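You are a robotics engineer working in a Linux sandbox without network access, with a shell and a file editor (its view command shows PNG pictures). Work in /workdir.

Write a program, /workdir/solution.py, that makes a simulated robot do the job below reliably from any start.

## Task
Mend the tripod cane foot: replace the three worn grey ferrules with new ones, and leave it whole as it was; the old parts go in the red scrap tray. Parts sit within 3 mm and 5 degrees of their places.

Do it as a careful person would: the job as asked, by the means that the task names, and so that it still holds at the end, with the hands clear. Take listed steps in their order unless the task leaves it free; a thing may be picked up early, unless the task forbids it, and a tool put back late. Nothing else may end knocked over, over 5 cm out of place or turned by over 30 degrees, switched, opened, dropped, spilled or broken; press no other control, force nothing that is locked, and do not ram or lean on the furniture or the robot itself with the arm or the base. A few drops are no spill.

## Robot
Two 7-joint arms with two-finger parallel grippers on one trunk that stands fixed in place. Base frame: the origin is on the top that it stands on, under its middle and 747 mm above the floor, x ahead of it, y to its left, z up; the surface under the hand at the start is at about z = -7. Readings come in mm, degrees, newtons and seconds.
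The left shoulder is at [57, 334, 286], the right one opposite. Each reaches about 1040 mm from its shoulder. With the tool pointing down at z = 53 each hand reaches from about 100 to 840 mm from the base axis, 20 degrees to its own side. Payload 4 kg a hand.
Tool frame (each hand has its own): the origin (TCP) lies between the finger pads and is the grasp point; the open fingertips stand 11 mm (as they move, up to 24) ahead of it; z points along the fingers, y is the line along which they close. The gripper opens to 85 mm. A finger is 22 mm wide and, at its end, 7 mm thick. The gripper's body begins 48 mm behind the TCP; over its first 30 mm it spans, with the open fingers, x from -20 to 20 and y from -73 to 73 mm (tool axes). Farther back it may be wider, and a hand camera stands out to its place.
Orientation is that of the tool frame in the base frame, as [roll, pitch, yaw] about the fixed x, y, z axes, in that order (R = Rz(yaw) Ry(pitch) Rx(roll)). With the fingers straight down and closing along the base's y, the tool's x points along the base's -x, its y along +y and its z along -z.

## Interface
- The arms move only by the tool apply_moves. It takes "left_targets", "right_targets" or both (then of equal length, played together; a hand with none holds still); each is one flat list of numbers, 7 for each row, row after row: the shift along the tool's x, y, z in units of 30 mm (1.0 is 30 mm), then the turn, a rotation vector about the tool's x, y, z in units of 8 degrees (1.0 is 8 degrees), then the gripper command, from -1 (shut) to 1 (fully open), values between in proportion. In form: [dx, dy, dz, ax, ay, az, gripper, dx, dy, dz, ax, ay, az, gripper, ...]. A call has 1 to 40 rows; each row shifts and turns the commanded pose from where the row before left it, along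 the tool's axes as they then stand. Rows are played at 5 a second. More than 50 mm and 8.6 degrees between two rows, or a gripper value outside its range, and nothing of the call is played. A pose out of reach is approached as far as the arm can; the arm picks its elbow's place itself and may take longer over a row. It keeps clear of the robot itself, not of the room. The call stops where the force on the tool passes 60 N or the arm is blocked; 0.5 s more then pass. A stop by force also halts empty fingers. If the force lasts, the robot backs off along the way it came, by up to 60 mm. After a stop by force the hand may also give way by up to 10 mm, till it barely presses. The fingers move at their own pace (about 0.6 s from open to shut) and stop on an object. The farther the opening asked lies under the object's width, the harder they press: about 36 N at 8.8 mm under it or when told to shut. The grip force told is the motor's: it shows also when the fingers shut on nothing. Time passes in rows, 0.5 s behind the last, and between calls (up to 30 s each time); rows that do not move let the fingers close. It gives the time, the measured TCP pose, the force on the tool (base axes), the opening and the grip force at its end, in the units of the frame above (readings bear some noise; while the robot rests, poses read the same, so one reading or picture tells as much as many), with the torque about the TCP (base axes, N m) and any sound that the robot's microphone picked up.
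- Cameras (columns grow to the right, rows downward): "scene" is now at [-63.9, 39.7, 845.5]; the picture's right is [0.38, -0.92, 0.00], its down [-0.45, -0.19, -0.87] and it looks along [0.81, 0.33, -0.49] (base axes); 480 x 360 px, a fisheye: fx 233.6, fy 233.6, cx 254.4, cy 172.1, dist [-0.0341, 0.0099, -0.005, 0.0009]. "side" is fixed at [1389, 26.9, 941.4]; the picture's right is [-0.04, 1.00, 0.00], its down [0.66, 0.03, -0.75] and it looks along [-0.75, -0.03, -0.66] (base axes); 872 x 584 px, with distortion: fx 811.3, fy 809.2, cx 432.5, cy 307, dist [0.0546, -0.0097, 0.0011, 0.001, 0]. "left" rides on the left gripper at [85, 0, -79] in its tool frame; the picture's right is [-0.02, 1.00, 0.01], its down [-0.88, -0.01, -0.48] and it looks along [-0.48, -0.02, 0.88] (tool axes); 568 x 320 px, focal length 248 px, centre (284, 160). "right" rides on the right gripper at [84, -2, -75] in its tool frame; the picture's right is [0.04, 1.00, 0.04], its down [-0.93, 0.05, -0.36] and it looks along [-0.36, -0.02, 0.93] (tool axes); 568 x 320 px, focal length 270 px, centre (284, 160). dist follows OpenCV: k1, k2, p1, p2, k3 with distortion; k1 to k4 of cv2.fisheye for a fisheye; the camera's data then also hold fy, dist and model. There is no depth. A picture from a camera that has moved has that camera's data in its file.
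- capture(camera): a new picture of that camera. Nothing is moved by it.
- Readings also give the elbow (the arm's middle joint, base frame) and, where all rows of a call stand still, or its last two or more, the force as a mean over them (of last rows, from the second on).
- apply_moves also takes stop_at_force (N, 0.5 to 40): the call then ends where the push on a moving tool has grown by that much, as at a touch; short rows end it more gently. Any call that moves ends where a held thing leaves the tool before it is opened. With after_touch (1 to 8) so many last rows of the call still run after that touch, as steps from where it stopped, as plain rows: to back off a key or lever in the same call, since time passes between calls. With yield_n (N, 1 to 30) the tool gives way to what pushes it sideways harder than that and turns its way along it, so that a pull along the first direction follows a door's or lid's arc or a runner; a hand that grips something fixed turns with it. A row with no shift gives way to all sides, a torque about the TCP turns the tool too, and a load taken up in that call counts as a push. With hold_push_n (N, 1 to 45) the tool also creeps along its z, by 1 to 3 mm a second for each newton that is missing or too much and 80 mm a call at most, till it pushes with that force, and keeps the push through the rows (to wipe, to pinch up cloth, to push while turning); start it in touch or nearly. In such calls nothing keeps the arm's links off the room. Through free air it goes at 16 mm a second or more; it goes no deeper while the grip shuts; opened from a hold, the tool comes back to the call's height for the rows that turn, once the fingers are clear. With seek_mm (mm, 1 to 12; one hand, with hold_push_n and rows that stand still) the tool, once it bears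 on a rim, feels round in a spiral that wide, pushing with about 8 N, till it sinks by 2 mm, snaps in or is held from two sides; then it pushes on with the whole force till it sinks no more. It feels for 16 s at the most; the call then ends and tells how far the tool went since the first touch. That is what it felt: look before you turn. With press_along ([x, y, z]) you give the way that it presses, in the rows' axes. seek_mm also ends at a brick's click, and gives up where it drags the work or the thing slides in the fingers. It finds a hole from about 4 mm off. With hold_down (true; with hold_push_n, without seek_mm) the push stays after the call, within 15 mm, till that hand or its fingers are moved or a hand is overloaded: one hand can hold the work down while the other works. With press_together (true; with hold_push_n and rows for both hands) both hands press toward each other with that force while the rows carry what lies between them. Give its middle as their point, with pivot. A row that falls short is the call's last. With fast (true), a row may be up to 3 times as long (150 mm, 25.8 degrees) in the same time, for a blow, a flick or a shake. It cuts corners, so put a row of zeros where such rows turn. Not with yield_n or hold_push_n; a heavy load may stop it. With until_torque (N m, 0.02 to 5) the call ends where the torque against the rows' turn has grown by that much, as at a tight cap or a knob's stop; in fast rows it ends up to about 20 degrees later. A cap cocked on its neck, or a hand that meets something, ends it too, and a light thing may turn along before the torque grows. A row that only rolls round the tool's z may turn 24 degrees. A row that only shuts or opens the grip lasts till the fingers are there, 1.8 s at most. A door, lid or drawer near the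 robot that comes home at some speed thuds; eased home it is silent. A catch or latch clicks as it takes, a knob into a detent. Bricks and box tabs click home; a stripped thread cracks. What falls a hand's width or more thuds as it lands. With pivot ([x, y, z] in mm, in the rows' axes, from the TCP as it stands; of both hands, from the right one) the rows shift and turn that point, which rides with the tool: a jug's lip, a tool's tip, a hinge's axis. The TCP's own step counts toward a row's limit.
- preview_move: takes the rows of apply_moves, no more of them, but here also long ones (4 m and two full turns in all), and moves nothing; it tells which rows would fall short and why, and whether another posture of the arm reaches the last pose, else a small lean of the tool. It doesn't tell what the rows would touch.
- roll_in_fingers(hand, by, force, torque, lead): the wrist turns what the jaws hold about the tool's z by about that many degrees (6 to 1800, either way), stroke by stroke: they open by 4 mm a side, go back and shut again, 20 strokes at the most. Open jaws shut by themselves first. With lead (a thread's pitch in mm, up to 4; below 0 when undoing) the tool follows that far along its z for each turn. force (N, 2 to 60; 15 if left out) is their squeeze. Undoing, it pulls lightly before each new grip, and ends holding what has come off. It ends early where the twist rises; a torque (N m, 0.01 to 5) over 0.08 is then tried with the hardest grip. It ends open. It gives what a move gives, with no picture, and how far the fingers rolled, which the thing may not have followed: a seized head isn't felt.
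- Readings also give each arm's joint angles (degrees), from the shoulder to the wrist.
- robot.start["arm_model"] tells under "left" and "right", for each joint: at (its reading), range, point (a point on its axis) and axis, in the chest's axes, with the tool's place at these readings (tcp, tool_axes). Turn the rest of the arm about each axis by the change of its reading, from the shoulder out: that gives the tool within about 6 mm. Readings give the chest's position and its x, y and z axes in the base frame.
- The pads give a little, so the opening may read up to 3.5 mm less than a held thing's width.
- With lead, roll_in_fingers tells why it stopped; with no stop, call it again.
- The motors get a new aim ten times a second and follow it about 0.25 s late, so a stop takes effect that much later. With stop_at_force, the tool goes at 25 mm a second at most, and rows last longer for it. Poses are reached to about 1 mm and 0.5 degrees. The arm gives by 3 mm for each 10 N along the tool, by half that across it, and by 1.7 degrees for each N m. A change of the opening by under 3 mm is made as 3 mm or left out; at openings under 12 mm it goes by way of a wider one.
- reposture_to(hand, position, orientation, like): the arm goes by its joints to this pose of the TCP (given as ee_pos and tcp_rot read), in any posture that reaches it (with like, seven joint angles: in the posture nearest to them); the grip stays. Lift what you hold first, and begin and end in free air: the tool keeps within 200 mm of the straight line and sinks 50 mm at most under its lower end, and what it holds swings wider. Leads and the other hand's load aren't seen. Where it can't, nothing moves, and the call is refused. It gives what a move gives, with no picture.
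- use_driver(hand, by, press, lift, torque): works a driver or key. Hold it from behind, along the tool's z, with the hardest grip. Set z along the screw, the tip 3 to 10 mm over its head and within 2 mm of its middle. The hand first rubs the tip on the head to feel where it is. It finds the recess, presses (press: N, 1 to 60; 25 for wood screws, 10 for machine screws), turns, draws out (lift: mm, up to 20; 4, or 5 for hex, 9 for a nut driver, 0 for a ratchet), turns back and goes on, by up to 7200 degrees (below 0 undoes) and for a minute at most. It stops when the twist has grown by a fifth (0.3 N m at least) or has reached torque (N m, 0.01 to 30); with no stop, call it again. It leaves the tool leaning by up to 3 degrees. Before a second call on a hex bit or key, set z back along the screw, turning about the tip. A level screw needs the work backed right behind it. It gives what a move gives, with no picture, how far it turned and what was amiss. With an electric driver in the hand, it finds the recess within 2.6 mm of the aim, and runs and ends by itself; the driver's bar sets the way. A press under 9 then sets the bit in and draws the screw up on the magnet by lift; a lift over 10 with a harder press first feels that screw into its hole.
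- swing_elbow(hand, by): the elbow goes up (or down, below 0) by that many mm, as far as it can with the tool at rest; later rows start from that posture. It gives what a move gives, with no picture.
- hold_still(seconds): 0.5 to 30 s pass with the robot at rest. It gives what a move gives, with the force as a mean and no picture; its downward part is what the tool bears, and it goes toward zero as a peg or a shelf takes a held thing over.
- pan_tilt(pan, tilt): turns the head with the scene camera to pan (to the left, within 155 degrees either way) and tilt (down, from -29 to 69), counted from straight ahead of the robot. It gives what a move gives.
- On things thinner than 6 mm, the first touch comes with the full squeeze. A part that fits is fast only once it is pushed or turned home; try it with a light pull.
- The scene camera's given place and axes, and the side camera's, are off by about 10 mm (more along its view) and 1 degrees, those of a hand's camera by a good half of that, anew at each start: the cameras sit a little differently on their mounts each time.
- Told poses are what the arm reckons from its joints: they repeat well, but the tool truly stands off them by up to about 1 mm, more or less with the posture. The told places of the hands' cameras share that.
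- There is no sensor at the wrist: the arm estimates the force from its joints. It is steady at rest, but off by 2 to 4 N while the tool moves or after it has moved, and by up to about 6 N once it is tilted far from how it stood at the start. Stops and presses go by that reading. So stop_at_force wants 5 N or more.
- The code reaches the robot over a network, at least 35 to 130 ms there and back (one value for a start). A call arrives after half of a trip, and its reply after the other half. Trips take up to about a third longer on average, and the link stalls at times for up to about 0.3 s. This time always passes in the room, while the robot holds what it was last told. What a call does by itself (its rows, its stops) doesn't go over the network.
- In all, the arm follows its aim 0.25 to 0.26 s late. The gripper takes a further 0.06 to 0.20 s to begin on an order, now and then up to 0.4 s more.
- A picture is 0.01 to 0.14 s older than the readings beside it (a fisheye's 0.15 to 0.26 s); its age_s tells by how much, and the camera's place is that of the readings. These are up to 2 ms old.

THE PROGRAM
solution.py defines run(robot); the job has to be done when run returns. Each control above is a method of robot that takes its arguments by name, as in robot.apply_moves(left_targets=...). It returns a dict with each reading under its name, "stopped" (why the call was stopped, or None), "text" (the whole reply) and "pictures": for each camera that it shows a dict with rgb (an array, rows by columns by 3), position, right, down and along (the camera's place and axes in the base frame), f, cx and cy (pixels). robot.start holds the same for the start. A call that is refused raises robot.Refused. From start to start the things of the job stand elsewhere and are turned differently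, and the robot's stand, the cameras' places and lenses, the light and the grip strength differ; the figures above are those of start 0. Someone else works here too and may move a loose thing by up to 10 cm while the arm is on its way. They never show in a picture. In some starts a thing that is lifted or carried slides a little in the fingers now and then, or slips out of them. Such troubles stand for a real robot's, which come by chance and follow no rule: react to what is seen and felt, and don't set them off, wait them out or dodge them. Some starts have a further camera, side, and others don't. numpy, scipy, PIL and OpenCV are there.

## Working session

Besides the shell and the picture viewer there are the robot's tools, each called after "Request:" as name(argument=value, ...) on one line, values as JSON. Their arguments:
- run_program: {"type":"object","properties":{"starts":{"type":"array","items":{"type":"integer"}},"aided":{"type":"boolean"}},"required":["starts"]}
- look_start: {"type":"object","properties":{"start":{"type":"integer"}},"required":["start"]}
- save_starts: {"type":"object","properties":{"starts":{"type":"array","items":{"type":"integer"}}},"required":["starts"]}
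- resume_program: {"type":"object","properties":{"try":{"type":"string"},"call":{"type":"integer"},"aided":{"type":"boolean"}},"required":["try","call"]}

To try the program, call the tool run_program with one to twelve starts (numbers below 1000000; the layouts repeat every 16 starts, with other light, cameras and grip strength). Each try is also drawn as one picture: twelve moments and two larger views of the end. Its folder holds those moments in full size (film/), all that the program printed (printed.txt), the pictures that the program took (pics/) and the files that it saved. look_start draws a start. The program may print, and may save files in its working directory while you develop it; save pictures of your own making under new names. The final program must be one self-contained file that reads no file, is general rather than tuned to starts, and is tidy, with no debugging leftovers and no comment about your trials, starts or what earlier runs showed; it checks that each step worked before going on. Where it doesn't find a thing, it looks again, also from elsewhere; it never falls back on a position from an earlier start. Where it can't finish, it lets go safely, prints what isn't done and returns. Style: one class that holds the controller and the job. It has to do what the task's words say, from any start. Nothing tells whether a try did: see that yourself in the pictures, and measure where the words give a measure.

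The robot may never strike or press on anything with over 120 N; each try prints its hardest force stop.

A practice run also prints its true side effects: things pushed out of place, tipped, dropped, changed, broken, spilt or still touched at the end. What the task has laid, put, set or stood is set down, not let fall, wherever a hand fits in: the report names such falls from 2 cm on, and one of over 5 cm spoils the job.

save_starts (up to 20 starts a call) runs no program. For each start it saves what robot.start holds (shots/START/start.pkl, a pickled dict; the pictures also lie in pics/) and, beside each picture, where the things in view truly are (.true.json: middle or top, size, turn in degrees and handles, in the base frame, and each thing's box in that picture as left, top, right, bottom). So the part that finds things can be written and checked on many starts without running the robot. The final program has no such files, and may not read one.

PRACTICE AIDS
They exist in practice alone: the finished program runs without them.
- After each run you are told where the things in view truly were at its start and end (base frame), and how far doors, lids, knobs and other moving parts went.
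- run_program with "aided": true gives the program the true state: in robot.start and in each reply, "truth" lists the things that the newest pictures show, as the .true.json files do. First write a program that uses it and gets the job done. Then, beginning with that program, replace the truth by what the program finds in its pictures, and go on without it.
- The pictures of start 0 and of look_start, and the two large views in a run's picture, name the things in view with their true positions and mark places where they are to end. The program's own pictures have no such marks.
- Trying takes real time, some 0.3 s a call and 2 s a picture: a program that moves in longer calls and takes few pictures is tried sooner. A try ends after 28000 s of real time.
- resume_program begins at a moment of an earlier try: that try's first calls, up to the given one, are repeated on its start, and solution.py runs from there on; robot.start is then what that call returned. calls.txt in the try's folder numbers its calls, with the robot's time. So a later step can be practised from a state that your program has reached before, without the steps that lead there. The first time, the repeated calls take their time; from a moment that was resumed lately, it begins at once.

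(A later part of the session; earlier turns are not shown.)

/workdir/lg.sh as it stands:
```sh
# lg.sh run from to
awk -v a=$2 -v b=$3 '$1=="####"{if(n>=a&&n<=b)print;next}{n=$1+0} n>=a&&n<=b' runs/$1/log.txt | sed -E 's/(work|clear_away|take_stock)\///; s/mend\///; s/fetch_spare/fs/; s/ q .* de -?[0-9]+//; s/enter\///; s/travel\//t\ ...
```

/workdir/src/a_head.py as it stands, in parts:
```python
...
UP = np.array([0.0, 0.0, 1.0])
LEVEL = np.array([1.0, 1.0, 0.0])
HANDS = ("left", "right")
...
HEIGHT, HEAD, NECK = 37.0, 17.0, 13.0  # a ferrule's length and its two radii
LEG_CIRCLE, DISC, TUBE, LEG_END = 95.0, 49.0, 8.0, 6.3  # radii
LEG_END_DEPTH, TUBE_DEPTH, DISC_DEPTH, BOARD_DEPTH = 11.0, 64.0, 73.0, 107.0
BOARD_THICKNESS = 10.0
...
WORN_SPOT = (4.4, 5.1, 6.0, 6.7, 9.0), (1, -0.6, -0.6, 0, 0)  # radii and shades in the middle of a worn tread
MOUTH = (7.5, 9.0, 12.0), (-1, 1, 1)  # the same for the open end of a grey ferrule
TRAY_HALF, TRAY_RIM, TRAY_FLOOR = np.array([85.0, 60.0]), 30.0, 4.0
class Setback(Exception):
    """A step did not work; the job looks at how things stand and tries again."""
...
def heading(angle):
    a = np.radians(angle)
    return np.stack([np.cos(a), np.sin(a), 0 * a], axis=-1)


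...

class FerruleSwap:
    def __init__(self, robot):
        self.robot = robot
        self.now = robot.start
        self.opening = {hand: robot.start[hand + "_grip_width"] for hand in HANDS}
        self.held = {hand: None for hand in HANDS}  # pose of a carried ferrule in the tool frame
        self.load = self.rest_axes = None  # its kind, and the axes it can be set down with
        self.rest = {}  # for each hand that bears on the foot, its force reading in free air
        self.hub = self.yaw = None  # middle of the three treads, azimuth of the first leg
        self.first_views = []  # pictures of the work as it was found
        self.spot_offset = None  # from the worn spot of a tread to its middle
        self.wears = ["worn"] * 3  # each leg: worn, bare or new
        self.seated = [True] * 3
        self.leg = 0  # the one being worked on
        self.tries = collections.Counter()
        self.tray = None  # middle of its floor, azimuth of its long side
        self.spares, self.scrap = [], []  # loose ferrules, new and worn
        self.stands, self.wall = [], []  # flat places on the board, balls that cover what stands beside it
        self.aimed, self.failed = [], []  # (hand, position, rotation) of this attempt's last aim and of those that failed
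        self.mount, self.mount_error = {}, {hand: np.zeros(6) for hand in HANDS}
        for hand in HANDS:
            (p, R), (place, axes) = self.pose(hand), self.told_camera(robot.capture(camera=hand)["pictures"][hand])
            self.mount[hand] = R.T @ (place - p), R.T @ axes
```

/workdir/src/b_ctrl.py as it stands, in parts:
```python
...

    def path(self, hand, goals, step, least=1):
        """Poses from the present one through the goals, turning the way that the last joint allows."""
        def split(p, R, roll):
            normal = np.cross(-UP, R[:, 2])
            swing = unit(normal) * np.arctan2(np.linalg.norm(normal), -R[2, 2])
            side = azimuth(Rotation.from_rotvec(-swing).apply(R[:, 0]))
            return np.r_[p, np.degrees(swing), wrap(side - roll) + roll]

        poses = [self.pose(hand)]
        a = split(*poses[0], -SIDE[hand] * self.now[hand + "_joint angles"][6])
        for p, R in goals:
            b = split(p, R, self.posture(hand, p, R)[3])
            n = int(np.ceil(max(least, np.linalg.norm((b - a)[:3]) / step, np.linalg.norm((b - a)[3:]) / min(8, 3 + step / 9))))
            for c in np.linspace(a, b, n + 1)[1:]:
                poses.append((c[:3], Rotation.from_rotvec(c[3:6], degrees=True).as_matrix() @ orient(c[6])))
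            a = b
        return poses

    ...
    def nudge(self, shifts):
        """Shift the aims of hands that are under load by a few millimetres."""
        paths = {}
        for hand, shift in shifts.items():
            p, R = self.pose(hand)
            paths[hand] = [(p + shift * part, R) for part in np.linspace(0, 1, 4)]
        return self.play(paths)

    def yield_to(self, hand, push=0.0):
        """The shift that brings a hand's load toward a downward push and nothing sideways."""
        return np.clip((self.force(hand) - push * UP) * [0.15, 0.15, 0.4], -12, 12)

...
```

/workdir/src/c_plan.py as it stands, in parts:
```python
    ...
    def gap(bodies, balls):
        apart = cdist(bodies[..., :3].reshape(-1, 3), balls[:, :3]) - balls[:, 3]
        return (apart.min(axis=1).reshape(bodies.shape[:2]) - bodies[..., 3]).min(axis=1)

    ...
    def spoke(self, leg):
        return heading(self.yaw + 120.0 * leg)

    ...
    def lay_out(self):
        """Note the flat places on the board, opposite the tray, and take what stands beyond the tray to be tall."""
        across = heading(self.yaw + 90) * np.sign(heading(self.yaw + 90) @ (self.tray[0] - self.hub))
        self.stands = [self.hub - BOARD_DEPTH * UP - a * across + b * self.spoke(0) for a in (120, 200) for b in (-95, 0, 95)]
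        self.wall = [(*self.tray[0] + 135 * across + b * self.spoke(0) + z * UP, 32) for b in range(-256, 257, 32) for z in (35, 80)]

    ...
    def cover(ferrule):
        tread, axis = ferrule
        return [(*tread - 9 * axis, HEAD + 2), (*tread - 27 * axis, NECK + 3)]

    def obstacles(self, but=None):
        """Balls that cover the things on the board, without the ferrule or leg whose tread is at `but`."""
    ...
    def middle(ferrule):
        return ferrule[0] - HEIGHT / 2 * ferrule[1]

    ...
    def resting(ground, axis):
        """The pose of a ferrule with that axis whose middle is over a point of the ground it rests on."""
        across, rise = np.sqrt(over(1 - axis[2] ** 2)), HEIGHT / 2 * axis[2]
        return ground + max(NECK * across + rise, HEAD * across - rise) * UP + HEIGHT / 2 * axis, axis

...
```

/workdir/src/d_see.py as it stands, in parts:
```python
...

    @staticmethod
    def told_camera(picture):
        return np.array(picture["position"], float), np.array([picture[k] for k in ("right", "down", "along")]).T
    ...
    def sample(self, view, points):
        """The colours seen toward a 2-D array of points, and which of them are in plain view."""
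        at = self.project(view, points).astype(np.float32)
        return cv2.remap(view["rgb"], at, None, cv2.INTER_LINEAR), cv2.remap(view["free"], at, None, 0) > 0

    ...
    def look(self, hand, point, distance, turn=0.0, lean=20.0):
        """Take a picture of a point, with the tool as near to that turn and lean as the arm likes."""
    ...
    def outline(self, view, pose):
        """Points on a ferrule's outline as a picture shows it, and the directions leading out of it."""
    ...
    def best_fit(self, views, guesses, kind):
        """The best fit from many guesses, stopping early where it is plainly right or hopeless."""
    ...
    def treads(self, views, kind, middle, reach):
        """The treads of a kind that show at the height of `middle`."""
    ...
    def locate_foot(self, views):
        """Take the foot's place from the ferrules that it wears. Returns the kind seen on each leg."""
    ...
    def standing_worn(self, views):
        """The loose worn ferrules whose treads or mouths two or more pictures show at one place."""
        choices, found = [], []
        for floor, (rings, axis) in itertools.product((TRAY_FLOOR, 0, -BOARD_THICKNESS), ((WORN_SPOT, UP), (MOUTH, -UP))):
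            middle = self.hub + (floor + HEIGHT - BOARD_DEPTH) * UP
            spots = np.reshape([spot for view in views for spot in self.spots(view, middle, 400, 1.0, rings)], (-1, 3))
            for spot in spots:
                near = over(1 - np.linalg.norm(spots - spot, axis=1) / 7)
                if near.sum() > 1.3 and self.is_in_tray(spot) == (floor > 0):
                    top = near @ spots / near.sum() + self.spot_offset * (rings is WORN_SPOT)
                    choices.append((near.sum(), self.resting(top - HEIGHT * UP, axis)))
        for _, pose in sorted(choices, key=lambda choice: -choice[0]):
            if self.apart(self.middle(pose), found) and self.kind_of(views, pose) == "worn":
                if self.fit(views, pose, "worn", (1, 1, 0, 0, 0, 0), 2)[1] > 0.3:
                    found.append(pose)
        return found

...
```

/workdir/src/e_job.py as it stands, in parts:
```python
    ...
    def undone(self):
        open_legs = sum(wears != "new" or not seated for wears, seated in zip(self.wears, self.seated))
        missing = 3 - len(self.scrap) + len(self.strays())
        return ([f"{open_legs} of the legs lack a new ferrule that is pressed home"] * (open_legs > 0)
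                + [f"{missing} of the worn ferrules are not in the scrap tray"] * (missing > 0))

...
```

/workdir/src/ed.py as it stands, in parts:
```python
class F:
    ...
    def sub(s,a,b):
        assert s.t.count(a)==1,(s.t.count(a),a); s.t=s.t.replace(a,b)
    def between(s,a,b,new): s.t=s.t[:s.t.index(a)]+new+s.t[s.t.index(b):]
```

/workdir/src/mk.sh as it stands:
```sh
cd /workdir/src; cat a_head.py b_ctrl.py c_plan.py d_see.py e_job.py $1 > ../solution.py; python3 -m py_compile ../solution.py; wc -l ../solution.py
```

```bash
cd /workdir; cat src/e_job.py; cat src/z_dev.py src/z_drop.py
```

```text
    # ------------------------------------------------------------------ the job

    def survey(self):
        """Find the foot, then go round it with both cameras."""
        self.hub = None
        for (x, y), hand in itertools.product(((520, 0), (520, 160), (520, -160), (380, 0), (660, 0)), HANDS):
            middle = np.array([x, y, BOARD_DEPTH + BOARD_THICKNESS / 2])
            trio = self.three_spots(self.look(hand, middle, 400), middle, 300)
            if trio is not None:
                self.hub = trio.mean(axis=0)
                self.yaw = azimuth(trio[0] - self.hub)
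                views = [self.look(side, self.hub, 280, turn, lean) for side in (hand, OTHER[hand])
                         for turn, lean in ((-70, 20), (0, 15), (0, 50), (70, 20))]
                self.calibrate(views)
                self.first_views = views
                return
        raise Setback("no foot with three worn ferrules was seen")

    def look_at_foot(self, hand):
        if not any(self.locate_foot([self.look(hand, self.hub, distance, turn)]) for distance, turn in ((300, 0), (340, 50))):
            raise Setback("the cane foot is not where it was")

    def look_at_tray(self, hand):
        for distance, turn in ((270, 0), (350, 0), (420, 40)):
            view = self.look(hand, self.tray[0] + TRAY_RIM * UP, distance, turn, 25)
            if self.find_tray(view):
                self.scrap += [(tread, UP) for tread in self.treads([view], "worn", self.tray[0] + HEIGHT * UP, 100)]
                return
        raise Setback("the tray is not where it was")

    def look_around(self):
        """Take pictures of the work, a few at a time and from ever farther afield."""
        self.opening = dict.fromkeys(HANDS, 85)
        if self.first_views:
            for numbers in ((1, 2, 5, 6), (4, 7, 0, 3)):
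                yield [self.look_again(self.first_views[n]) for n in numbers]
        else:
            self.survey()
            yield self.first_views
        for hand, x, y in (("left", 0, 190), ("right", 0, -190), ("left", -200, 40), ("right", 200, -40), ("left", 0, 370)):
            yield [self.look(hand, self.hub + [x, y, -BOARD_DEPTH], 370, turn, lean) for turn, lean in ((-40, 15), (40, 40))]

    def take_stock(self):
        """See where the foot, the tray and all six ferrules are, looking on while any is missing."""
        views, worn_by, self.spares, self.scrap = [], {}, [], []
        for more in self.look_around():
            views += more
            worn_by = self.locate_foot(views)
            if not any(self.find_tray(view, slack) for slack in (5, 10, 25) for view in views):
                worn_by = {}
            if worn_by:
                self.wears = [worn_by.get(leg, "bare") for leg in range(3)]
                for kind, lot in (("new", self.spares), ("worn", self.scrap)):
                    if len(lot) + self.wears.count(kind) != 3:
                        lot[:] = self.loose(views, kind, 3 - self.wears.count(kind))
                if len(worn_by) + len(self.spares + self.scrap) == 6:
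                    break
        if not worn_by:
            raise Setback("the cane foot or the tray was not found")
        if not self.stands:
            self.lay_out()

    def commit(self, cost, hand, pose, what):
        if cost > FEASIBLE:
            raise Setback(f"no hand can get at {what}")
        self.aimed = [(hand, *pose)]

    def team_up(self, leg, pulling):
        """Take a fresh look at the foot and share a leg's work between the hands."""
        self.look_at_foot(OTHER[self.plan_pair(leg, pulling)[1]])
        cost, hand, held, R, hold = self.plan_pair(leg, pulling)
        self.commit(cost, hand, (self.tread(leg) - R @ held[0], R), "a leg")
        return hand, held, R, OTHER[hand], hold

    def aim_at(self, hand, ferrule, held, R, kind):
        """Close in on a ferrule with open fingers, looking on the way. Returns the pose that puts `held` onto it."""
        self.opening[hand] = OPEN
        for go, back in ((self.travel, None), (self.move, 45)):
            go(hand, self.backed_off((ferrule[0] - R @ held[0], R), back))
            ferrule = self.refind(self.see(hand), ferrule, kind)
            R = align(R @ held[1], ferrule[1]) @ R
        return ferrule[0] - R @ held[0], R

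    def reach_round(self, hand, grasp):
        """Go the last of the way to a grasp gently."""
        self.move(hand, self.backed_off(grasp, 33))
        if self.feel(hand, grasp, 8):
            raise Setback("the fingers met something on their way in")
        self.move(hand, grasp)

    def bear_on(self, hand, pose):
        """Set the shut fingertips down on something."""
        self.move(hand, (pose[0] + 14 * UP, pose[1]))
        free = self.force(hand)
        if not self.feel(hand, (pose[0] - 10 * UP, pose[1])):
            raise Setback("the fingertips found nothing to press on")
        self.rest[hand] = free

    def shove(self, ferrule, kind):
        """Push a ferrule out of a place where the fingers do not fit round it."""
        cost, hand, (p, R), stroke = self.plan_shove(ferrule)
        self.commit(cost, hand, (p, R), f"a {kind} ferrule even to push it")
        self.opening[hand] = 0
        self.enter(hand, self.backed_off((p, R), 45))
        self.reach_round(hand, (p, R))
        self.feel(hand, (p + stroke, R), 8)
        self.move(hand, (self.pose(hand)[0] - 8 * unit(stroke), R), step=8)

    def pick_up(self, ferrule, kind, plan):
        """Lift a loose ferrule, a new one so lightly that its mouth stays round. Returns the hand that has it."""
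        cost, hand, lean, grasp = plan
        if cost > FEASIBLE:
            self.shove(ferrule, kind)
        self.commit(cost, hand, grasp, f"a {kind} ferrule where it lay")
        held = self.hold(lean, ferrule)
        self.park(OTHER[hand])
        self.reach_round(hand, self.aim_at(hand, ferrule, held, grasp[1], kind))
        self.grip(hand, 0 if kind == "worn" else 2 * (HEAD if ferrule[1][2] > -0.7 else NECK) - 3.5)
        self.held[hand], self.load, self.rest_axes = held, kind, alike(ferrule[1])
        self.spares, self.scrap = ([other for other in lot if other is not ferrule] for lot in (self.spares, self.scrap))
        self.move(hand, self.backed_off(self.pose(hand), 60), step=15)
        self.in_hand(hand)
        return hand

    def set_down(self, hand, places):
        """Lower the carried ferrule onto one of the places until it rests there."""
        cost, (p, R), place = self.best(hand, self.held[hand], places)
        self.commit(cost, hand, (p, R), "a place to set a ferrule down")
        self.enter(hand, self.backed_off((p, R), 55))
        if self.is_in_tray(self.middle(place)) and not self.tray_shows(self.see(hand)):
            raise Setback("the tray is not where it was")
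        self.move(hand, (p + 40 * UP, R), step=15)
        self.feel(hand, (p - 14 * UP, R), 5)
        (self.spares if self.load == "new" else self.scrap).append(place)
        if self.pose(hand)[0][2] > p[2] + 12:
            raise Setback("the place for setting a ferrule down is taken")
        self.let_go(hand, 46)

    def discard(self, hand):
        """Set a worn ferrule into the tray, or on the board for a new grasp if this one cannot get there."""
        self.in_hand(hand)
        places = self.tray_places(self.rest_axes)
        if self.best(hand, self.held[hand], places)[0] > FEASIBLE:
            places = self.bench_places(self.rest_axes)
        self.set_down(hand, places)

    def pull_off(self, leg):
        """One hand holds the leg, the other draws its ferrule off. Returns that hand."""
        hand, held, R, helper, hold = self.team_up(leg, pulling=True)
        self.opening[helper] = 34
        self.enter(helper, self.backed_off(hold, 33))
        self.reach_round(helper, hold)
        self.rest[helper] = self.force(helper)
        if abs(self.grip(helper, 0) - 2 * TUBE) > 3:
            raise Setback("the leg is not between the fingers")
        self.reach_round(hand, self.aim_at(hand, (self.tread(leg), UP), held, R, "worn"))
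        self.settle_elbow(hand, 15)
        self.rest[hand] = self.force(hand)
        if self.grip(hand, 0) < NECK:
            raise Setback("the worn ferrule is not between the fingers")
        start, anchor = self.pose(hand)[0], self.pose(helper)[0]
        for _ in range(16):
            stopped = self.nudge({hand: self.yield_to(hand) * LEVEL + 3.5 * UP, helper: anchor - self.pose(helper)[0] - 2.5 * UP})
            risen = (self.pose(hand)[0] - start - self.pose(helper)[0] + anchor)[2]
            if risen > 12 and abs(self.force(hand)[2]) < 8 and self.width(hand) > NECK:
                self.seated[leg] = False
            if stopped or not self.seated[leg] or self.force(hand)[2] < -54 or self.width(hand) < NECK:
                break
        if self.seated[leg] or self.width(hand) < NECK:
            raise Setback("the worn ferrule did not come off")
        self.wears[leg] = "bare"
        self.held[hand], self.load, self.rest_axes = held, "worn", [UP]
        del self.rest[hand]
        self.unload()
        self.move(hand, (self.pose(hand)[0] * LEVEL + (start[2] + 45) * UP, R), step=8)
        self.move(hand, self.backed_off(self.pose(hand), 50))
        self.let_go(helper, 34)
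        return hand

    def fetch_spare(self, leg):
        """Pick up a new ferrule for a leg, first standing one on its mouth if need be. Returns the hand that has it."""
        handy = max(LYING, key=lambda axis: axis @ (self.hub - self.tray[0]))  # lying so, it is easily tipped up
        for _ in range(4):
            choices = []
            for spare in self.spares:
                goals = [[(self.tread(leg), UP)]] + [self.bench_places([axis], spare[0]) for axis in (UP, handy)]
                for rank in (0, 1) if spare[1][2] > 0.9 else (1, 2):
                    plan = self.plan_carry(spare, goals[rank])
                    choices.append(((plan[0] > FEASIBLE, plan[0] + FEASIBLE * rank), spare, plan, goals[rank]))
                    if plan[0] <= FEASIBLE:
                        break
            _, spare, plan, places = min(choices, key=lambda choice: choice[0])
            if self.is_on_leg(places[0]):
                self.look_at_foot(plan[1])
                return self.pick_up(spare, "new", plan)
            self.set_down(self.pick_up(spare, "new", plan), places)
        raise Setback("a new ferrule could not be stood on its mouth")

    def slide_on(self, hand, leg):
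        """Lower the carried ferrule over a leg's end, trying a little to each side where it meets the rim."""
        def above(tread, height):
            turn = align(R @ self.held[hand][1], UP) @ R
            return tread + height * UP - turn @ self.held[hand][0], turn

        cost, (p, R), _ = self.best(hand, self.held[hand], [(self.tread(leg), UP)])
        self.commit(cost, hand, (p, R), "the bare leg")
        self.travel(hand, self.backed_off(self.view_pose(hand, self.tread(leg), 170, R)))
        end = self.leg_end(self.see(hand), leg)
        if end is None:
            self.look_at_foot(hand)
            self.travel(hand, above(self.tread(leg), 65))
        target = self.tread(leg) if end is None else end + LEG_END_DEPTH * UP
        for aside in [0, *2.5 * heading(range(0, 360, 60)), *5 * heading(range(0, 360, 36))]:
            self.move(hand, above(target + aside, 34), step=15)
            self.in_hand(hand)
            self.move(hand, above(target + aside, 30))
            any(self.feel(hand, above(target + aside, height)) for height in (22, 14, 1))
            if self.carried(hand)[0][2] < target[2] + 9 and self.width(hand) > 2 * HEAD - 2:
                self.wears[leg] = "new"
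                self.let_go(hand, OPEN)
                return
            self.move(hand, above(target + aside, 34), step=10)
        raise Setback("the new ferrule did not find the leg")

    def press_home(self, leg):
        """One hand keeps the foot from tipping while the other pushes the ferrule until it snaps or bears all the push."""
        hand, tip, R, helper, hold = self.team_up(leg, pulling=False)
        self.opening[helper] = 0
        self.enter(helper, self.backed_off(hold, 30))
        self.bear_on(helper, hold)
        self.nudge({helper: self.yield_to(helper, 20)})
        pose = self.aim_at(hand, (self.tread(leg), UP), tip, R, "new")
        self.grip(hand, 0)
        self.bear_on(hand, pose)
        for _ in range(20):
            push = self.force(hand)[2]
            if push > 52 and self.pose(hand)[0][2] < pose[0][2] + 3:
                self.seated[leg] = True
            if self.seated[leg] or push > 52 or self.pose(hand)[0][2] < pose[0][2] - 9:
                break
            if self.nudge({hand: self.yield_to(hand) * LEVEL - 3.5 * UP, helper: self.yield_to(helper, np.clip(push + 8, 20, 48))}):
                break
        self.withdraw()
        if not self.seated[leg]:
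            raise Setback("the new ferrule did not snap home")

    def withdraw(self):
        """Take the hands off the foot, the upper one first."""
        self.unload()
        for hand in sorted(self.rest, key=lambda hand: -self.pose(hand)[0][2]):
            self.let_go(hand, self.width(hand) + 17 if self.width(hand) > 5 else 0)
            if self.rest:
                self.park(hand)

    def clear_away(self):
        """Leave the work safely: let go of the foot, set down what is carried and take both hands aside."""
        for hand in HANDS:
            if self.held[hand] is not None:
                p, R = self.pose(hand)
                with contextlib.suppress(Setback):
                    self.move(hand, (p + 40 * UP, R), step=10)
                    self.in_hand(hand)
            if self.rest and hand not in self.rest:
                self.park(hand)
        self.withdraw()
        for hand in HANDS:
            if self.held[hand] is not None and self.load == "worn":
                self.look_at_tray(hand)
                self.discard(hand)
            elif self.held[hand] is not None:
                self.set_down(hand, self.bench_places(self.rest_axes))
        for hand in HANDS:
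            self.park(hand)

    def finish(self):
        """Clear away; if that keeps failing, lower what is still carried where it is until it rests."""
        for last_resort in (False, False, True, True):
            with contextlib.suppress(Setback, self.robot.Refused):
                for hand in HANDS:
                    if last_resort and self.held[hand] is not None:
                        p, R = self.pose(hand)
                        self.feel(hand, (p * LEVEL + self.board() * UP, R), 5)
                        self.let_go(hand, OPEN)
                self.clear_away()
                return

    def strays(self):
        return [ferrule for ferrule in self.scrap if not self.is_in_tray(self.middle(ferrule))]

    def undone(self):
        open_legs = sum(wears != "new" or not seated for wears, seated in zip(self.wears, self.seated))
        missing = 3 - len(self.scrap) + len(self.strays())
        return ([f"{open_legs} of the legs lack a new ferrule that is pressed home"] * (open_legs > 0)
                + [f"{missing} of the worn ferrules are not in the scrap tray"] * (missing > 0))

    def mend(self, leg):
        self.leg = leg
        if self.wears[leg] == "worn":
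            self.discard(self.pull_off(leg))
        if self.wears[leg] == "bare":
            self.seated[leg] = False
            self.slide_on(self.fetch_spare(leg), leg)
        if not self.seated[leg]:
            self.press_home(leg)

    def tidy(self, stray):
        self.discard(self.pick_up(stray, "worn", self.plan_carry(stray, self.tray_places(alike(stray[1])))))

    def next_part(self):
        """The part of the job to do now, if any is left. Only one leg is bare at a time; what keeps failing waits."""
        parts = ["tidy"] * bool(self.strays())
        parts += [leg for leg in range(3) if self.wears[leg] == "new" and not self.seated[leg]]
        if self.spares:
            parts += [leg for leg in range(3) if self.wears[leg] == ("bare" if "bare" in self.wears else "worn")]
        parts = [part for part in parts if self.tries[part] < ATTEMPTS]
        return min(parts, key=lambda part: self.tries[part] // 3, default=None)

    def work(self):
        while (part := self.next_part()) is not None:
            self.tries[part] += 1
            self.tries["look"] = 0
            if part == "tidy":
                self.tidy(self.strays()[0])
            else:
                self.mend(part)

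    def run(self):
        while self.tries["look"] < 3:
            try:
                self.tries["look"] += 1
                self.clear_away()
                self.take_stock()
                if not self.undone():
                    break
                self.work()
            except (Setback, self.robot.Refused) as why:
                print("Setback:", why)
                self.failed, self.aimed = self.failed + self.aimed, []
        self.finish()
        print("Not done: " + "; ".join(self.undone()) if self.undone() else "Done: new ferrules fitted, worn ones in the tray.")


def run(robot):
    FerruleSwap(robot).run()


# ---- development wrapper: logs calls and pictures
import pickle, sys, time, traceback
DROPS = {}
class Spy:
    def __init__(s, robot):
        s.r = robot; s.start = robot.start; s.Refused = robot.Refused; s.log = open("log.txt", "w"); s.n = 0; s.job = None; s.rng = np.random.default_rng(int(abs(robot.start['left_ee_pos'][0] * 1000 + robot.start['right_ee_pos'][1] * 10)))
    def where(s):
        f = sys._getframe(2); names = []
        while f:
            if f.f_code.co_name not in ("run", "play", "call", "<module>") and "self" in f.f_locals and f.f_locals["self"] is s.job and f.f_code.co_name[0] != "<": names.append(f.f_code.co_name)
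            f = f.f_back
        return "/".join(names[::-1])
    def inject(s, name, kw, w):
        j = s.job
        for h in HANDS:
            rows = kw.get(h + "_targets")
            if name == "apply_moves" and rows and j.held[h] is not None and w.endswith("move") and DROPS.get(j.load, 0) > 0 and not j.rest and "clear_away" not in w and s.rng.random() < 0.3:
                DROPS[j.load] -= 1; k = 7 * s.rng.integers(1, len(rows) // 7 + 1); s.n += 1
                s.r.apply_moves(**{h + "_targets": rows[:k] + [0, 0, 0, 0, 0, 0, 0.1] * 4})
                o = s.r.apply_moves(**{h + "_targets": [0, 0, 0, 0, 0, 0, rows[6]] * 4})
                o["stopped"] = "TEST DROP of a " + j.load; return o
    def __getattr__(s, name):
        def call(**kw):
            if s.job is None: s.n += 1; return getattr(s.r, name)(**kw)
            w = s.where(); s.n += 1
            try:
                o = s.inject(name, kw, w) or getattr(s.r, name)(**kw)
            except s.Refused as e:
                print(s.n, w, "REFUSED", e, file=s.log, flush=True); raise
            j = s.job
            if name == "capture":
                h = kw["camera"]; pic = dict(o["pictures"][h]); pic["rgb"] = cv2.imencode(".png", pic["rgb"])[1]
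                pickle.dump(dict(n=s.n, where=w, hand=h, pic=pic, truth=o.get("truth"), now={k: v for k, v in j.now.items() if k not in ("pictures", "truth", "arm_model")},
                                 state={k: v for k, v in vars(j).items() if k not in ("robot", "now", "first_views")}), open(f"cap_{s.n:03d}.pkl", "wb"))
                tr = [(t["name"][0], *map(int, t["centre"]), t["tilt"]) for t in o.get("truth") or [] if "ferrule" in t["name"] and (t["centre"][2] > 40 or t["tilt"] > 3)]
                print(s.n, w, h, tr or "", file=s.log, flush=True)
                return o
            hands = [h for h in HANDS if h + "_targets" in kw or kw.get("hand") == h]
            extra = [l for l in o["text"].split("\n") if not l.startswith(("left_", "right_", "clock", "chest", "head ", "stop")) and "joints allow" not in l]
            r = lambda v, d=0: " ".join(f"{x:.{d}f}" for x in v)
            print(s.n, f"t{o['clock']:.0f}", w, " | ".join(f"{h[0]} p {r(o[h+'_ee_pos'],1)} r {r(o[h+'_tcp_rot'])} F {r(o[h+'_contact_force'])} w {o[h+'_grip_width']} {o[h+'_gripper_force']:.0f}"
                  + (f" q {r(o[h+'_joint angles'])} de {o[h+'_elbow'][2]-j.posture(h, np.array(o[h+'_ee_pos']), Rotation.from_euler('xyz', o[h+'_tcp_rot'], degrees=True).as_matrix())[0][2]:.0f}" if "travel" in w or "park" in w or "elbow" in w else "") for h in hands), (o["stopped"] or "").split(";")[0].replace("the force on the tool changed by as much as was asked","touch"), extra or "", file=s.log, flush=True)
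            return o
        return call
def run(robot):
    spy = Spy(robot); job = FerruleSwap(spy); spy.job = job; t = time.process_time()
    import builtins
    globals()["print"] = lambda *a, **k: builtins.print(*a, **k) if "file" in k else (builtins.print(spy.n, *a), builtins.print("####", *a, file=spy.log, flush=True))
    job.run()
    print("end", job.wears, "cpu", round(time.process_time() - t))
DROPS.update(new=2, worn=1)
```

```bash
cd /workdir; ls runs | tail -14; sh lg.sh 023_start4802 70 100 200; echo ------; sh lg.sh 023_start4802 318 335 200; echo -----; sh lg.sh 023_start4800 252 268 200
```

```text
022_start3205
022_start3208
023_start4800
023_start4801
023_start4802
023_start4803
023_start4804
023_start4805
023_start4806
023_start4807
023_start4809
023_start4811
023_start4813
023_start4815
70 t122 discard/set_down/feel l p 484 -219 42 r 180 -20 -90 F 1 -2 2 w 33 88 row 19 (left hand): touch 
71 t124 discard/set_down/let_go/grip l p 484 -219 41 r 180 -20 -90 F 1 -2 1 w 46 0  
72 t125 discard/set_down/let_go/move l p 484 -213 82 r 180 -20 -90 F 2 2 -0 w 46 0  
73 t130 fs/look_at_foot/look/park/t/move l p 469 370 269 r 180 -20 -20 F -1 -1 1 w 46 0  
74 t134 fs/look_at_foot/look/t/move r p 439 -94 310 r 180 -20 49 F 2 -3 0 w 33 0  
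75 fs/look_at_foot/look/see right 
76 t137 fs/pick_up/aim_at/t/move r p 514 183 175 r -180 -20 75 F 1 -2 -1 w 49 0  
77 fs/pick_up/aim_at/see right 
78 t138 fs/pick_up/aim_at/move r p 519 198 87 r -180 -20 75 F 2 -4 -1 w 49 0  
79 fs/pick_up/aim_at/see right 
80 t139 fs/pick_up/reach_round/move r p 520 200 73 r 180 -20 75 F 3 -1 -1 w 49 0  
81 t142 fs/pick_up/reach_round/feel r p 522 205 42 r -180 -20 75 F 0 -3 -1 w 49 0  
82 t143 fs/pick_up/reach_round/move r p 521 205 42 r -180 -20 75 F 1 -3 -1 w 49 0  
83 t144 fs/pick_up/grip r p 521 205 42 r -180 -20 75 F 2 -3 0 w 30 5  
84 t146 fs/pick_up/move r p 518 196 101 r 180 -20 75 F 2 -2 -2 w 30 0  
85 fs/pick_up/in_hand/see right 
86 t147 slide_on/t/move r p 516 190 130 r 180 -20 75 F 3 -3 -2 w 31 0 row 2 (right hand): the held thing left the tool 
#### Setback: row 2 (right hand): the held thing left the tool; the commanded pose is now the measured one
87 t148 move r p 515 190 171 r 180 -20 75 F 1 -4 -2 w 31 0  
88 in_hand/see right 
89 t153 park/t/move r p 470 -370 269 r -180 -20 20 F 3 -2 0 w 31 0  
90 t156 look_around/look_again/t/move l p 471 3 296 r 180 -15 -55 F 0 1 1 w 85 0  
91 look_around/look_again/see left 
92 t158 look_around/look_again/t/move l p 430 63 254 r -180 -40 -56 F 1 1 1 w 85 0  
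93 look_around/look_again/see left 
94 t161 look_around/look_again/park/t/move l p 470 370 270 r 180 -20 -20 F -0 0 -0 w 85 0  
95 t164 look_around/look_again/t/move r p 455 -90 298 r 180 -15 48 F 1 -3 -2 w 85 0  
96 look_around/look_again/see right 
97 t167 look_around/look_again/t/move r p 464 -198 228 r 180 -50 78 F 3 -5 -2 w 85 0  
98 t169 look_around/look_again/t/elb r p 464 -198 228 r 180 -50 78 F 4 -3 -0 w 85 0  
99 look_around/look_again/see right 
100 t174 fs/look_at_foot/look/park/t/move r p 467 -308 255 r -173 -26 39 F 2 -1 -1 w 85 0  
------
318 t506 fs/pick_up/aim_at/t/move l p 573 115 176 r 180 -20 -74 F 1 0 1 w 50 0  
319 fs/pick_up/aim_at/see left 
320 t508 fs/pick_up/aim_at/move l p 577 101 87 r 180 -20 -75 F 0 -0 -1 w 50 0  
321 fs/pick_up/aim_at/see left 
322 t509 fs/pick_up/reach_round/move l p 577 99 74 r 180 -20 -75 F 1 0 -0 w 50 0  
323 t512 fs/pick_up/reach_round/feel l p 579 93 42 r -180 -20 -75 F 1 0 0 w 50 0  
324 t512 fs/pick_up/reach_round/move l p 579 94 42 r -180 -20 -75 F 1 0 0 w 50 0  
325 t514 fs/pick_up/grip l p 579 94 42 r -180 -20 -75 F 2 1 1 w 31 3  
326 t515 fs/pick_up/move l p 576 104 102 r -180 -20 -75 F 0 -0 -1 w 31 2  
327 fs/pick_up/in_hand/see left 
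328 t517 slide_on/t/move l p 545 111 178 r -180 -19 -76 F 1 -2 -0 w 30 0 row 5 (left hand): the held thing left the tool 
#### Setback: row 5 (left hand): the held thing left the tool; the commanded pose is now the measured one
329 t518 move l p 545 110 218 r -180 -19 -76 F 1 0 1 w 30 0  
330 in_hand/see left 
331 t521 park/t/move l p 468 370 269 r -180 -20 -20 F 0 -1 1 w 30 0  
332 t525 look_around/look_again/t/move l p 471 2 295 r 180 -14 -56 F 3 1 1 w 85 0  
333 look_around/look_again/see left 
334 t526 look_around/look_again/t/move l p 431 63 254 r 180 -40 -56 F 1 -1 -0 w 85 0  
335 look_around/look_again/see left 
-----
252 fs/look_at_foot/look/see left 
253 t416 fs/pick_up/aim_at/t/move l p 689 91 174 r -180 -20 -45 F 1 1 2 w 50 0  
254 fs/pick_up/aim_at/see left 
255 t418 fs/pick_up/aim_at/move l p 700 79 86 r 180 -20 -45 F 0 0 -0 w 50 0  
256 fs/pick_up/aim_at/see left 
257 t419 fs/pick_up/reach_round/move l p 700 78 72 r 180 -20 -45 F 1 3 1 w 50 0  
258 t422 fs/pick_up/reach_round/feel l p 705 74 40 r 180 -20 -45 F 0 1 0 w 50 0  
259 t423 fs/pick_up/reach_round/move l p 704 74 40 r -180 -20 -46 F -0 1 -0 w 50 0  
260 t424 fs/pick_up/grip l p 704 75 40 r -180 -20 -46 F -0 1 -0 w 30 4  
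261 t426 fs/pick_up/move l p 697 82 100 r -180 -20 -46 F 1 1 0 w 30 5  
262 fs/pick_up/in_hand/see left 
263 t428 slide_on/t/move l p 588 120 185 r 180 -19 -57 F -0 -0 0 w 30 4 row 7 (left hand): the held thing left the tool 
#### Setback: row 7 (left hand): the held thing left the tool; the commanded pose is now the measured one
264 t429 move l p 588 121 225 r 180 -19 -57 F -0 1 -0 w 30 5  
265 in_hand/see left 
266 t433 set_down/t/move l p 464 201 98 r 180 -18 -74 F -1 0 2 w 30 4  
267 t434 set_down/move l p 466 193 83 r 180 -18 -74 F -0 2 2 w 30 5  
268 t439 set_down/feel l p 465 193 37 r 180 -18 -73 F -1 2 1 w 30 4 row 22 (left hand): touch 
```

```bash
cd /workdir; for r in runs/023_* runs/019_* runs/018_*; do echo -n "$(basename $r): "; grep -E "fetch_spare/pick_up/(grip|move)|left the tool" $r/log.txt | grep -v '####' | sed -E 's/^([0-9]+) .*(grip|move) ([lr]) .* w ([0-9.]+) ([0-9-]+)(.*left the tool)?.*/\3\4:\5\6/; s/ q .*left the tool/ SLIP/' | tr '\n' ' '; echo; done
```

```text
023_start4800: l31.2:3 l31.2:3 l31.2:3 l31.2:3 l30.0:4 l30.0:5 l30.0:4 SLIP r31.5:3 r31.2:3 
023_start4801: r31.7:4 stopped in row 2 (right hand): the held thing left the tool r31.7:4 r31.7:3 l31.7:4 l31.7:4 l31.7:3 stopped in row 2 (left hand): the held thing left the tool l31.2:3 l31.2:3 
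023_start4802: r30.1:5 r30.4:0 r31.7:0 SLIP l31.4:3 l31.4:3 l30.1:5 l30.1:5 l30.7:4 l30.7:3 l31.4:3 l31.4:2 l30.4:0 SLIP r31.4:4 r31.4:3 l31.4:3 l31.4:4 
023_start4803: r31.6:5 r31.6:5 l31.1:6 l31.1:6 r30.5:7 r30.5:7 
023_start4804: l31.2:2 l31.2:2 r31.2:2 r31.2:1 r31.2:1 r31.2:2 
023_start4805: l31.5:4 l31.5:4 l31.1:4 l31.1:3 l30.8:6 l30.8:6 
023_start4806: l31.2:2 l31.2:2 l31.5:2 l31.5:2 l31.2:3 l31.2:2 
023_start4807: r31.2:2 r31.2:3 l31.7:3 l31.2:3 l30.4:4 l30.4:3 
023_start4809: l32.5:5 l32.5:5 r32.5:6 r32.5:6 r31.9:5 stopped in row 2 (right hand): the held thing left the tool r31.9:5 r31.9:5 
023_start4811: r32.8:17 r32.8:17 r32.8:17 r32.8:16 l33.2:13 l32.8:13 
023_start4813: r31.7:4 r31.7:3 r31.2:4 r30.7:4 l31.2:4 l31.2:3 l31.7:1 stopped in row 2 (left hand): the held thing left the tool l31.7:3 l31.7:2 l31.7:3 l31.7:4 
023_start4815: l32.8:8 l32.8:8 r32.8:8 r32.8:8 l32.8:9 l32.8:8 
019_start3202: 
018_start3201: r31.2:7 r30.9:6 l31.5:5 l31.5:5 l30.9:6 l30.9:6 
018_start3202: r31.2:15 r31.2:14 l32.3:10 stopped in row 2 (left hand): the held thing left the tool l32.3:9 l32.3:9 l30.4:0 SLIP r32.3:9 r32.3:10 
018_start3203: l31.6:4 l31.6:5 l31.6:5 l31.6:5 l32.0:3 stopped in row 2 (left hand): the held thing left the tool l32.0:4 l32.0:4 
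018_start3204: r31.2:3 r31.2:3 r30.4:4 r30.1:4 l31.7:6 stopped in row 2 (left hand): the held thing left the tool l31.2:3 l31.2:2 
018_start3205: l31.6:5 l31.6:4 l31.6:4 l31.6:4 l30.7:0 l30.7:0 l31.9:4 l31.9:4 
018_start3206: l31.2:3 l31.2:3 l31.2:4 l31.2:3 l31.6:3 stopped in row 2 (left hand): the held thing left the tool l31.2:3 l31.2:3 
018_start3208: l30.4:4 l30.4:3 l31.3:2 l31.3:2 l31.3:3 l31.3:2 
018_start3209: l31.9:4 l31.9:4 r31.9:5 r31.9:4 r31.9:4 r31.9:4 
018_start3210: l30.0:3 l30.0:4 l31.4:2 stopped in row 2 (left hand): the held thing left the tool l31.7:2 l31.7:2 l30.0:4 l30.0:4 
018_start3211: r29.9:2 r29.9:2 r31.2:1 r31.2:1 l31.2:2 l31.2:2 
018_start3212: r32.0:6 r32.0:6 l30.4:9 l30.4:9 l31.7:5 l31.7:5 
018_start3214: l31.7:3 l31.7:3 l32.0:2 l31.7:3 l31.7:3 l31.7:3 
```

```bash
cd /workdir; ls runs | sed 's/_start.*//' | uniq -c | tr '\n' ' '; echo; grep -l "left the tool" runs/*/log.txt; ls runs/023_start4802 | grep -v cap_; cat runs/023_start4802/printed.txt; grep -E "^(83|84|86|87) " runs/023_start4802/log.txt
```

```text
      1 002       1 003       1 005       1 006       1 007       1 008       1 009       1 010       1 011       1 012       1 013       6 014      10 015       1 016       4 017      12 018       1 019       8 020       6 021       5 022      12 023 
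runs/014_start9/log.txt
runs/015_start1600/log.txt
runs/015_start1613/log.txt
runs/017_start1601/log.txt
runs/018_start3202/log.txt
runs/018_start3203/log.txt
runs/018_start3204/log.txt
runs/018_start3206/log.txt
runs/018_start3210/log.txt
runs/020_start3210/log.txt
runs/021_start3204/log.txt
runs/021_start3205/log.txt
runs/022_start3202/log.txt
runs/022_start3205/log.txt
runs/022_start3208/log.txt
runs/023_start4800/log.txt
runs/023_start4801/log.txt
runs/023_start4802/log.txt
runs/023_start4809/log.txt
runs/023_start4813/log.txt
calls.txt
film
film.png
log.txt
pics
printed.txt
solution.py
86 Setback: stopped in row 2 (right hand): the held thing left the tool; the commanded pose is now the measured one
328 Setback: stopped in row 5 (left hand): the held thing left the tool; the commanded pose is now the measured one
512 Done: new ferrules fitted, worn ones in the tray.
512 end ['new', 'new', 'new'] cpu 47
83 t144 work/mend/fetch_spare/pick_up/grip r p 521.2 205.4 42.2 r -180 -20 75 F 2 -3 0 w 30.1 5  
84 t146 work/mend/fetch_spare/pick_up/move r p 518.4 196.2 101.2 r 180 -20 75 F 2 -2 -2 w 30.4 0  
86 t147 work/mend/slide_on/travel/move r p 516.3 190.9 130.7 r 180 -20 75 F 3 -3 -2 w 31.7 0 q 17 70 -77 66 69 66 -6 de -14 stopped in row 2 (right hand): the held thing left the tool 
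87 t148 clear_away/move r p 515.7 190.8 171.3 r 180 -20 75 F 1 -4 -2 w 31.7 0  
```

```bash
cd /workdir; sh src/mk.sh; python3 -m pyflakes solution.py 2>&1 | head; python3 -m pycodestyle --max-line-length=120 solution.py 2>&1 | head -3; awk 'length>120{print FILENAME":"FNR": "length": "$0}' src/a_head.py src/b_ctrl.py src/c_plan.py src/d_see.py src/e_job.py; python3 - <<'E'
import ast,re
src=open('/workdir/solution.py').read()
t=ast.parse(src)
names=[n.name for n in ast.walk(t) if isinstance(n,ast.FunctionDef)]
for n in t.body:
    if isinstance(n,ast.Assign):
        names+= [x.id for x in ast.walk(n.targets[0]) if isinstance(x,ast.Name)]
names+=list(set(re.findall(r'self\.(\w+)',src)))
print([n for n in set(names) if len(re.findall(r'\b'+n+r'\b',src))<2])
E
cat src/ed.py
```

```text
1267 ../solution.py
python3.13: No module named pyflakes
python3.13: No module named pycodestyle
src/a_head.py:114: 122:         self.aimed, self.failed = [], []  # (hand, position, rotation) of this attempt's last aim and of those that failed
src/b_ctrl.py:36: 128:             n = int(np.ceil(max(least, np.linalg.norm((b - a)[:3]) / step, np.linalg.norm((b - a)[3:]) / min(8, 3 + step / 9))))
src/c_plan.py:96: 126:         self.stands = [self.hub - BOARD_DEPTH * UP - a * across + b * self.spoke(0) for a in (120, 200) for b in (-95, 0, 95)]
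src/c_plan.py:97: 133:         self.wall = [(*self.tray[0] + 135 * across + b * self.spoke(0) + z * UP, 32) for b in range(-256, 257, 32) for z in (35, 80)]
src/c_plan.py:201: 132:                 room = self.gap(np.array([self.cover((ferrule[0] + shift * way + z * UP, ferrule[1])) for z in (0, 30, 65)]), balls)
src/c_plan.py:218: 124:         room = np.minimum(self.gap(np.array([[(*stand + HEAD * UP, 0)] for stand in self.stands]), self.obstacles(but)), 25)
src/c_plan.py:220: 122:         return [self.resting(stand, axis) for stand, free in zip(self.stands, room) if free == max(room) for axis in axes]
src/d_see.py:221: 121:             colours, free = self.sample(view, np.linspace(self.middle(ferrule), self.outline(view, ferrule)[0], 9)[1:-2])
src/d_see.py:255: 125:         marks = [(tread, kind) for kind in ("worn", "new") for tread in self.treads(views, kind, self.hub, LEG_CIRCLE + 120)]
src/d_see.py:316: 122:         for floor, (rings, axis) in itertools.product((TRAY_FLOOR, 0, -BOARD_THICKNESS), ((WORN_SPOT, UP), (MOUTH, -UP))):
src/d_see.py:348: 127:                 pose, share = self.best_fit(views, [(blob + aside + HEIGHT / 2 * axis, axis) for aside, axis in guesses], kind)
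src/e_job.py:20: 126:         if not any(self.locate_foot([self.look(hand, self.hub, distance, turn)]) for distance, turn in ((300, 0), (340, 50))):
src/e_job.py:40: 124:         for hand, x, y in (("left", 0, 190), ("right", 0, -190), ("left", -200, 40), ("right", 200, -40), ("left", 0, 370)):
src/e_job.py:41: 125:             yield [self.look(hand, self.hub + [x, y, -BOARD_DEPTH], 370, turn, lean) for turn, lean in ((-40, 15), (40, 40))]
src/e_job.py:120: 121:         self.spares, self.scrap = ([other for other in lot if other is not ferrule] for lot in (self.spares, self.scrap))
src/e_job.py:163: 130:             stopped = self.nudge({hand: self.yield_to(hand) * LEVEL + 3.5 * UP, helper: anchor - self.pose(helper)[0] - 2.5 * UP})
src/e_job.py:226: 123:         """One hand keeps the foot from tipping while the other pushes the ferrule until it snaps or bears all the push."""
src/e_job.py:241: 132:             if self.nudge({hand: self.yield_to(hand) * LEVEL - 3.5 * UP, helper: self.yield_to(helper, np.clip(push + 8, 20, 48))}):
src/e_job.py:340: 128:         print("Not done: " + "; ".join(self.undone()) if self.undone() else "Done: new ferrules fitted, worn ones in the tray.")
['__init__']
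class F:
    def __init__(s,n): s.n=n; s.t=open(n).read()
    def __enter__(s): return s
    def __exit__(s,*e):
        if e[0] is None: open(s.n,'w').write(s.t)
    def sub(s,a,b):
        assert s.t.count(a)==1,(s.t.count(a),a); s.t=s.t.replace(a,b)
    def between(s,a,b,new): s.t=s.t[:s.t.index(a)]+new+s.t[s.t.index(b):]
```

```bash
cd /workdir/src; mkdir -p old/r023; cp a_head.py b_ctrl.py c_plan.py d_see.py e_job.py old/r023/; cat > /tmp/tidy.py <<'E'
import sys; sys.path.insert(0,'/workdir/src')
from ed import F
with F('a_head.py') as f:
    f.sub("# (hand, position, rotation) of this attempt's last aim and of those that failed", "# (hand, position, rotation) of the last aim and of those that failed")
    f.sub("class FerruleSwap:\n", 'class FerruleSwap:\n    """Leg by leg: pull the worn ferrule off, set it in the tray, slide a new one on and press it home."""\n\n')
with F('b_ctrl.py') as f:
    f.sub("def path(self, hand, goals, step, least=1):", "def path(self, hand, goals, step):")
    f.sub("""            n = int(np.ceil(max(least, np.linalg.norm((b - a)[:3]) / step, np.linalg.norm((b - a)[3:]) / min(8, 3 + step / 9))))
""", """            shift, turn = np.linalg.norm((b - a)[:3]), np.linalg.norm((b - a)[3:])
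            n = int(np.ceil(max(1, shift / step, turn / min(8, 3 + step / 9))))
""")
with F('c_plan.py') as f:
    f.between("        across = heading(self.yaw + 90) * np.sign", "    @staticmethod\n    def cover", """        along, across = self.spoke(0), heading(self.yaw + 90)
        across *= np.sign(across @ (self.tray[0] - self.hub))
        self.stands = [self.hub - BOARD_DEPTH * UP - a * across + b * along for a in (120, 200) for b in (-95, 0, 95)]
        self.wall = [(*self.tray[0] + 135 * across + b * along + z * UP, 32)
                     for b in range(-256, 257, 32) for z in (35, 80)]

""")
    f.sub("""                room = self.gap(np.array([self.cover((ferrule[0] + shift * way + z * UP, ferrule[1])) for z in (0, 30, 65)]), balls)
""", """                lifted = [self.cover((ferrule[0] + shift * way + z * UP, ferrule[1])) for z in (0, 30, 65)]
                room = self.gap(np.array(lifted), balls)
""")
    f.sub("""        room = np.minimum(self.gap(np.array([[(*stand + HEAD * UP, 0)] for stand in self.stands]), self.obstacles(but)), 25)
""", """        points = np.array([[(*stand + HEAD * UP, 0)] for stand in self.stands])
        room = np.minimum(self.gap(points, self.obstacles(but)), 25)
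""")
    f.sub("""        return [self.resting(stand, axis) for stand, free in zip(self.stands, room) if free == max(room) for axis in axes]
""", """        return [self.resting(self.stands[i], axis) for i in np.flatnonzero(room == room.max()) for axis in axes]
""")
with F('d_see.py') as f:
    f.sub("""            colours, free = self.sample(view, np.linspace(self.middle(ferrule), self.outline(view, ferrule)[0], 9)[1:-2])
""", """            inside = np.linspace(self.middle(ferrule), self.outline(view, ferrule)[0], 9)[1:-2]
            colours, free = self.sample(view, inside)
""")
    f.sub("""        marks = [(tread, kind) for kind in ("worn", "new") for tread in self.treads(views, kind, self.hub, LEG_CIRCLE + 120)]
""", """        marks = [(tread, kind) for kind in ("worn", "new")
                 for tread in self.treads(views, kind, self.hub, LEG_CIRCLE + 120)]
""")
    f.sub("""        choices, found = [], []
        for floor, (rings, axis) in itertools.product((TRAY_FLOOR, 0, -BOARD_THICKNESS), ((WORN_SPOT, UP), (MOUTH, -UP))):
""", """        choices, found, ends = [], [], ((WORN_SPOT, UP), (MOUTH, -UP))
        for floor, (rings, axis) in itertools.product((TRAY_FLOOR, 0, -BOARD_THICKNESS), ends):
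""")
    f.sub("""                pose, share = self.best_fit(views, [(blob + aside + HEIGHT / 2 * axis, axis) for aside, axis in guesses], kind)
""", """                poses = [(blob + aside + HEIGHT / 2 * axis, axis) for aside, axis in guesses]
                pose, share = self.best_fit(views, poses, kind)
""")
with F('e_job.py') as f:
    f.sub("""        if not any(self.locate_foot([self.look(hand, self.hub, distance, turn)]) for distance, turn in ((300, 0), (340, 50))):
            raise Setback("the cane foot is not where it was")
""", """        for distance, turn in ((300, 0), (340, 50)):
            if self.locate_foot([self.look(hand, self.hub, distance, turn)]):
                return
        raise Setback("the cane foot is not where it was")
""")
    f.between("""        for hand, x, y in (("left", 0, 190)""", "\n    def take_stock", """        for hand, (x, y) in zip(itertools.cycle(HANDS), ((0, 190), (0, -190), (-200, 40), (200, -40), (0, 370))):
            point = self.hub + [x, y, -BOARD_DEPTH]
            yield [self.look(hand, point, 370, turn, lean) for turn, lean in ((-40, 15), (40, 40))]
""")
    f.sub("""        self.spares, self.scrap = ([other for other in lot if other is not ferrule] for lot in (self.spares, self.scrap))
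""", """        for lot in (self.spares, self.scrap):
            lot[:] = [other for other in lot if other is not ferrule]
""")
    f.sub("""            stopped = self.nudge({hand: self.yield_to(hand) * LEVEL + 3.5 * UP, helper: anchor - self.pose(helper)[0] - 2.5 * UP})
""", """            stopped = self.nudge({hand: self.yield_to(hand) * LEVEL + 3.5 * UP,
                                  helper: anchor - self.pose(helper)[0] - 2.5 * UP})
""")
    f.sub("One hand keeps the foot from tipping while the other pushes the ferrule until it snaps or bears all the push.", "One hand keeps the foot from tipping, the other pushes the ferrule until it snaps or bears all the push.")
    f.sub("""            if self.nudge({hand: self.yield_to(hand) * LEVEL - 3.5 * UP, helper: self.yield_to(helper, np.clip(push + 8, 20, 48))}):
""", """            if self.nudge({hand: self.yield_to(hand) * LEVEL - 3.5 * UP,
                           helper: self.yield_to(helper, np.clip(push + 8, 20, 48))}):
""")
    f.sub("""        print("Not done: " + "; ".join(self.undone()) if self.undone() else "Done: new ferrules fitted, worn ones in the tray.")
""", """        if self.undone():
            print("Not done:", "; ".join(self.undone()))
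        else:
            print("Done: the new ferrules are fitted and the worn ones are in the scrap tray.")
""")
E
python3 /tmp/tidy.py && cd .. && sh src/mk.sh && awk 'length>120' solution.py; grep -n "path(" solution.py; grep -nE "open\(|pickle|truth|Spy" solution.py
```

```text
1286 ../solution.py
145:    def path(self, hand, goals, step):
182:        stopped = self.play({hand: self.path(hand, goals, step)})
190:        return bool(self.play({hand: self.path(hand, [goal], 2.5)}, stop_at_force=force))
250:            poses = self.path(hand, way, 35)
```

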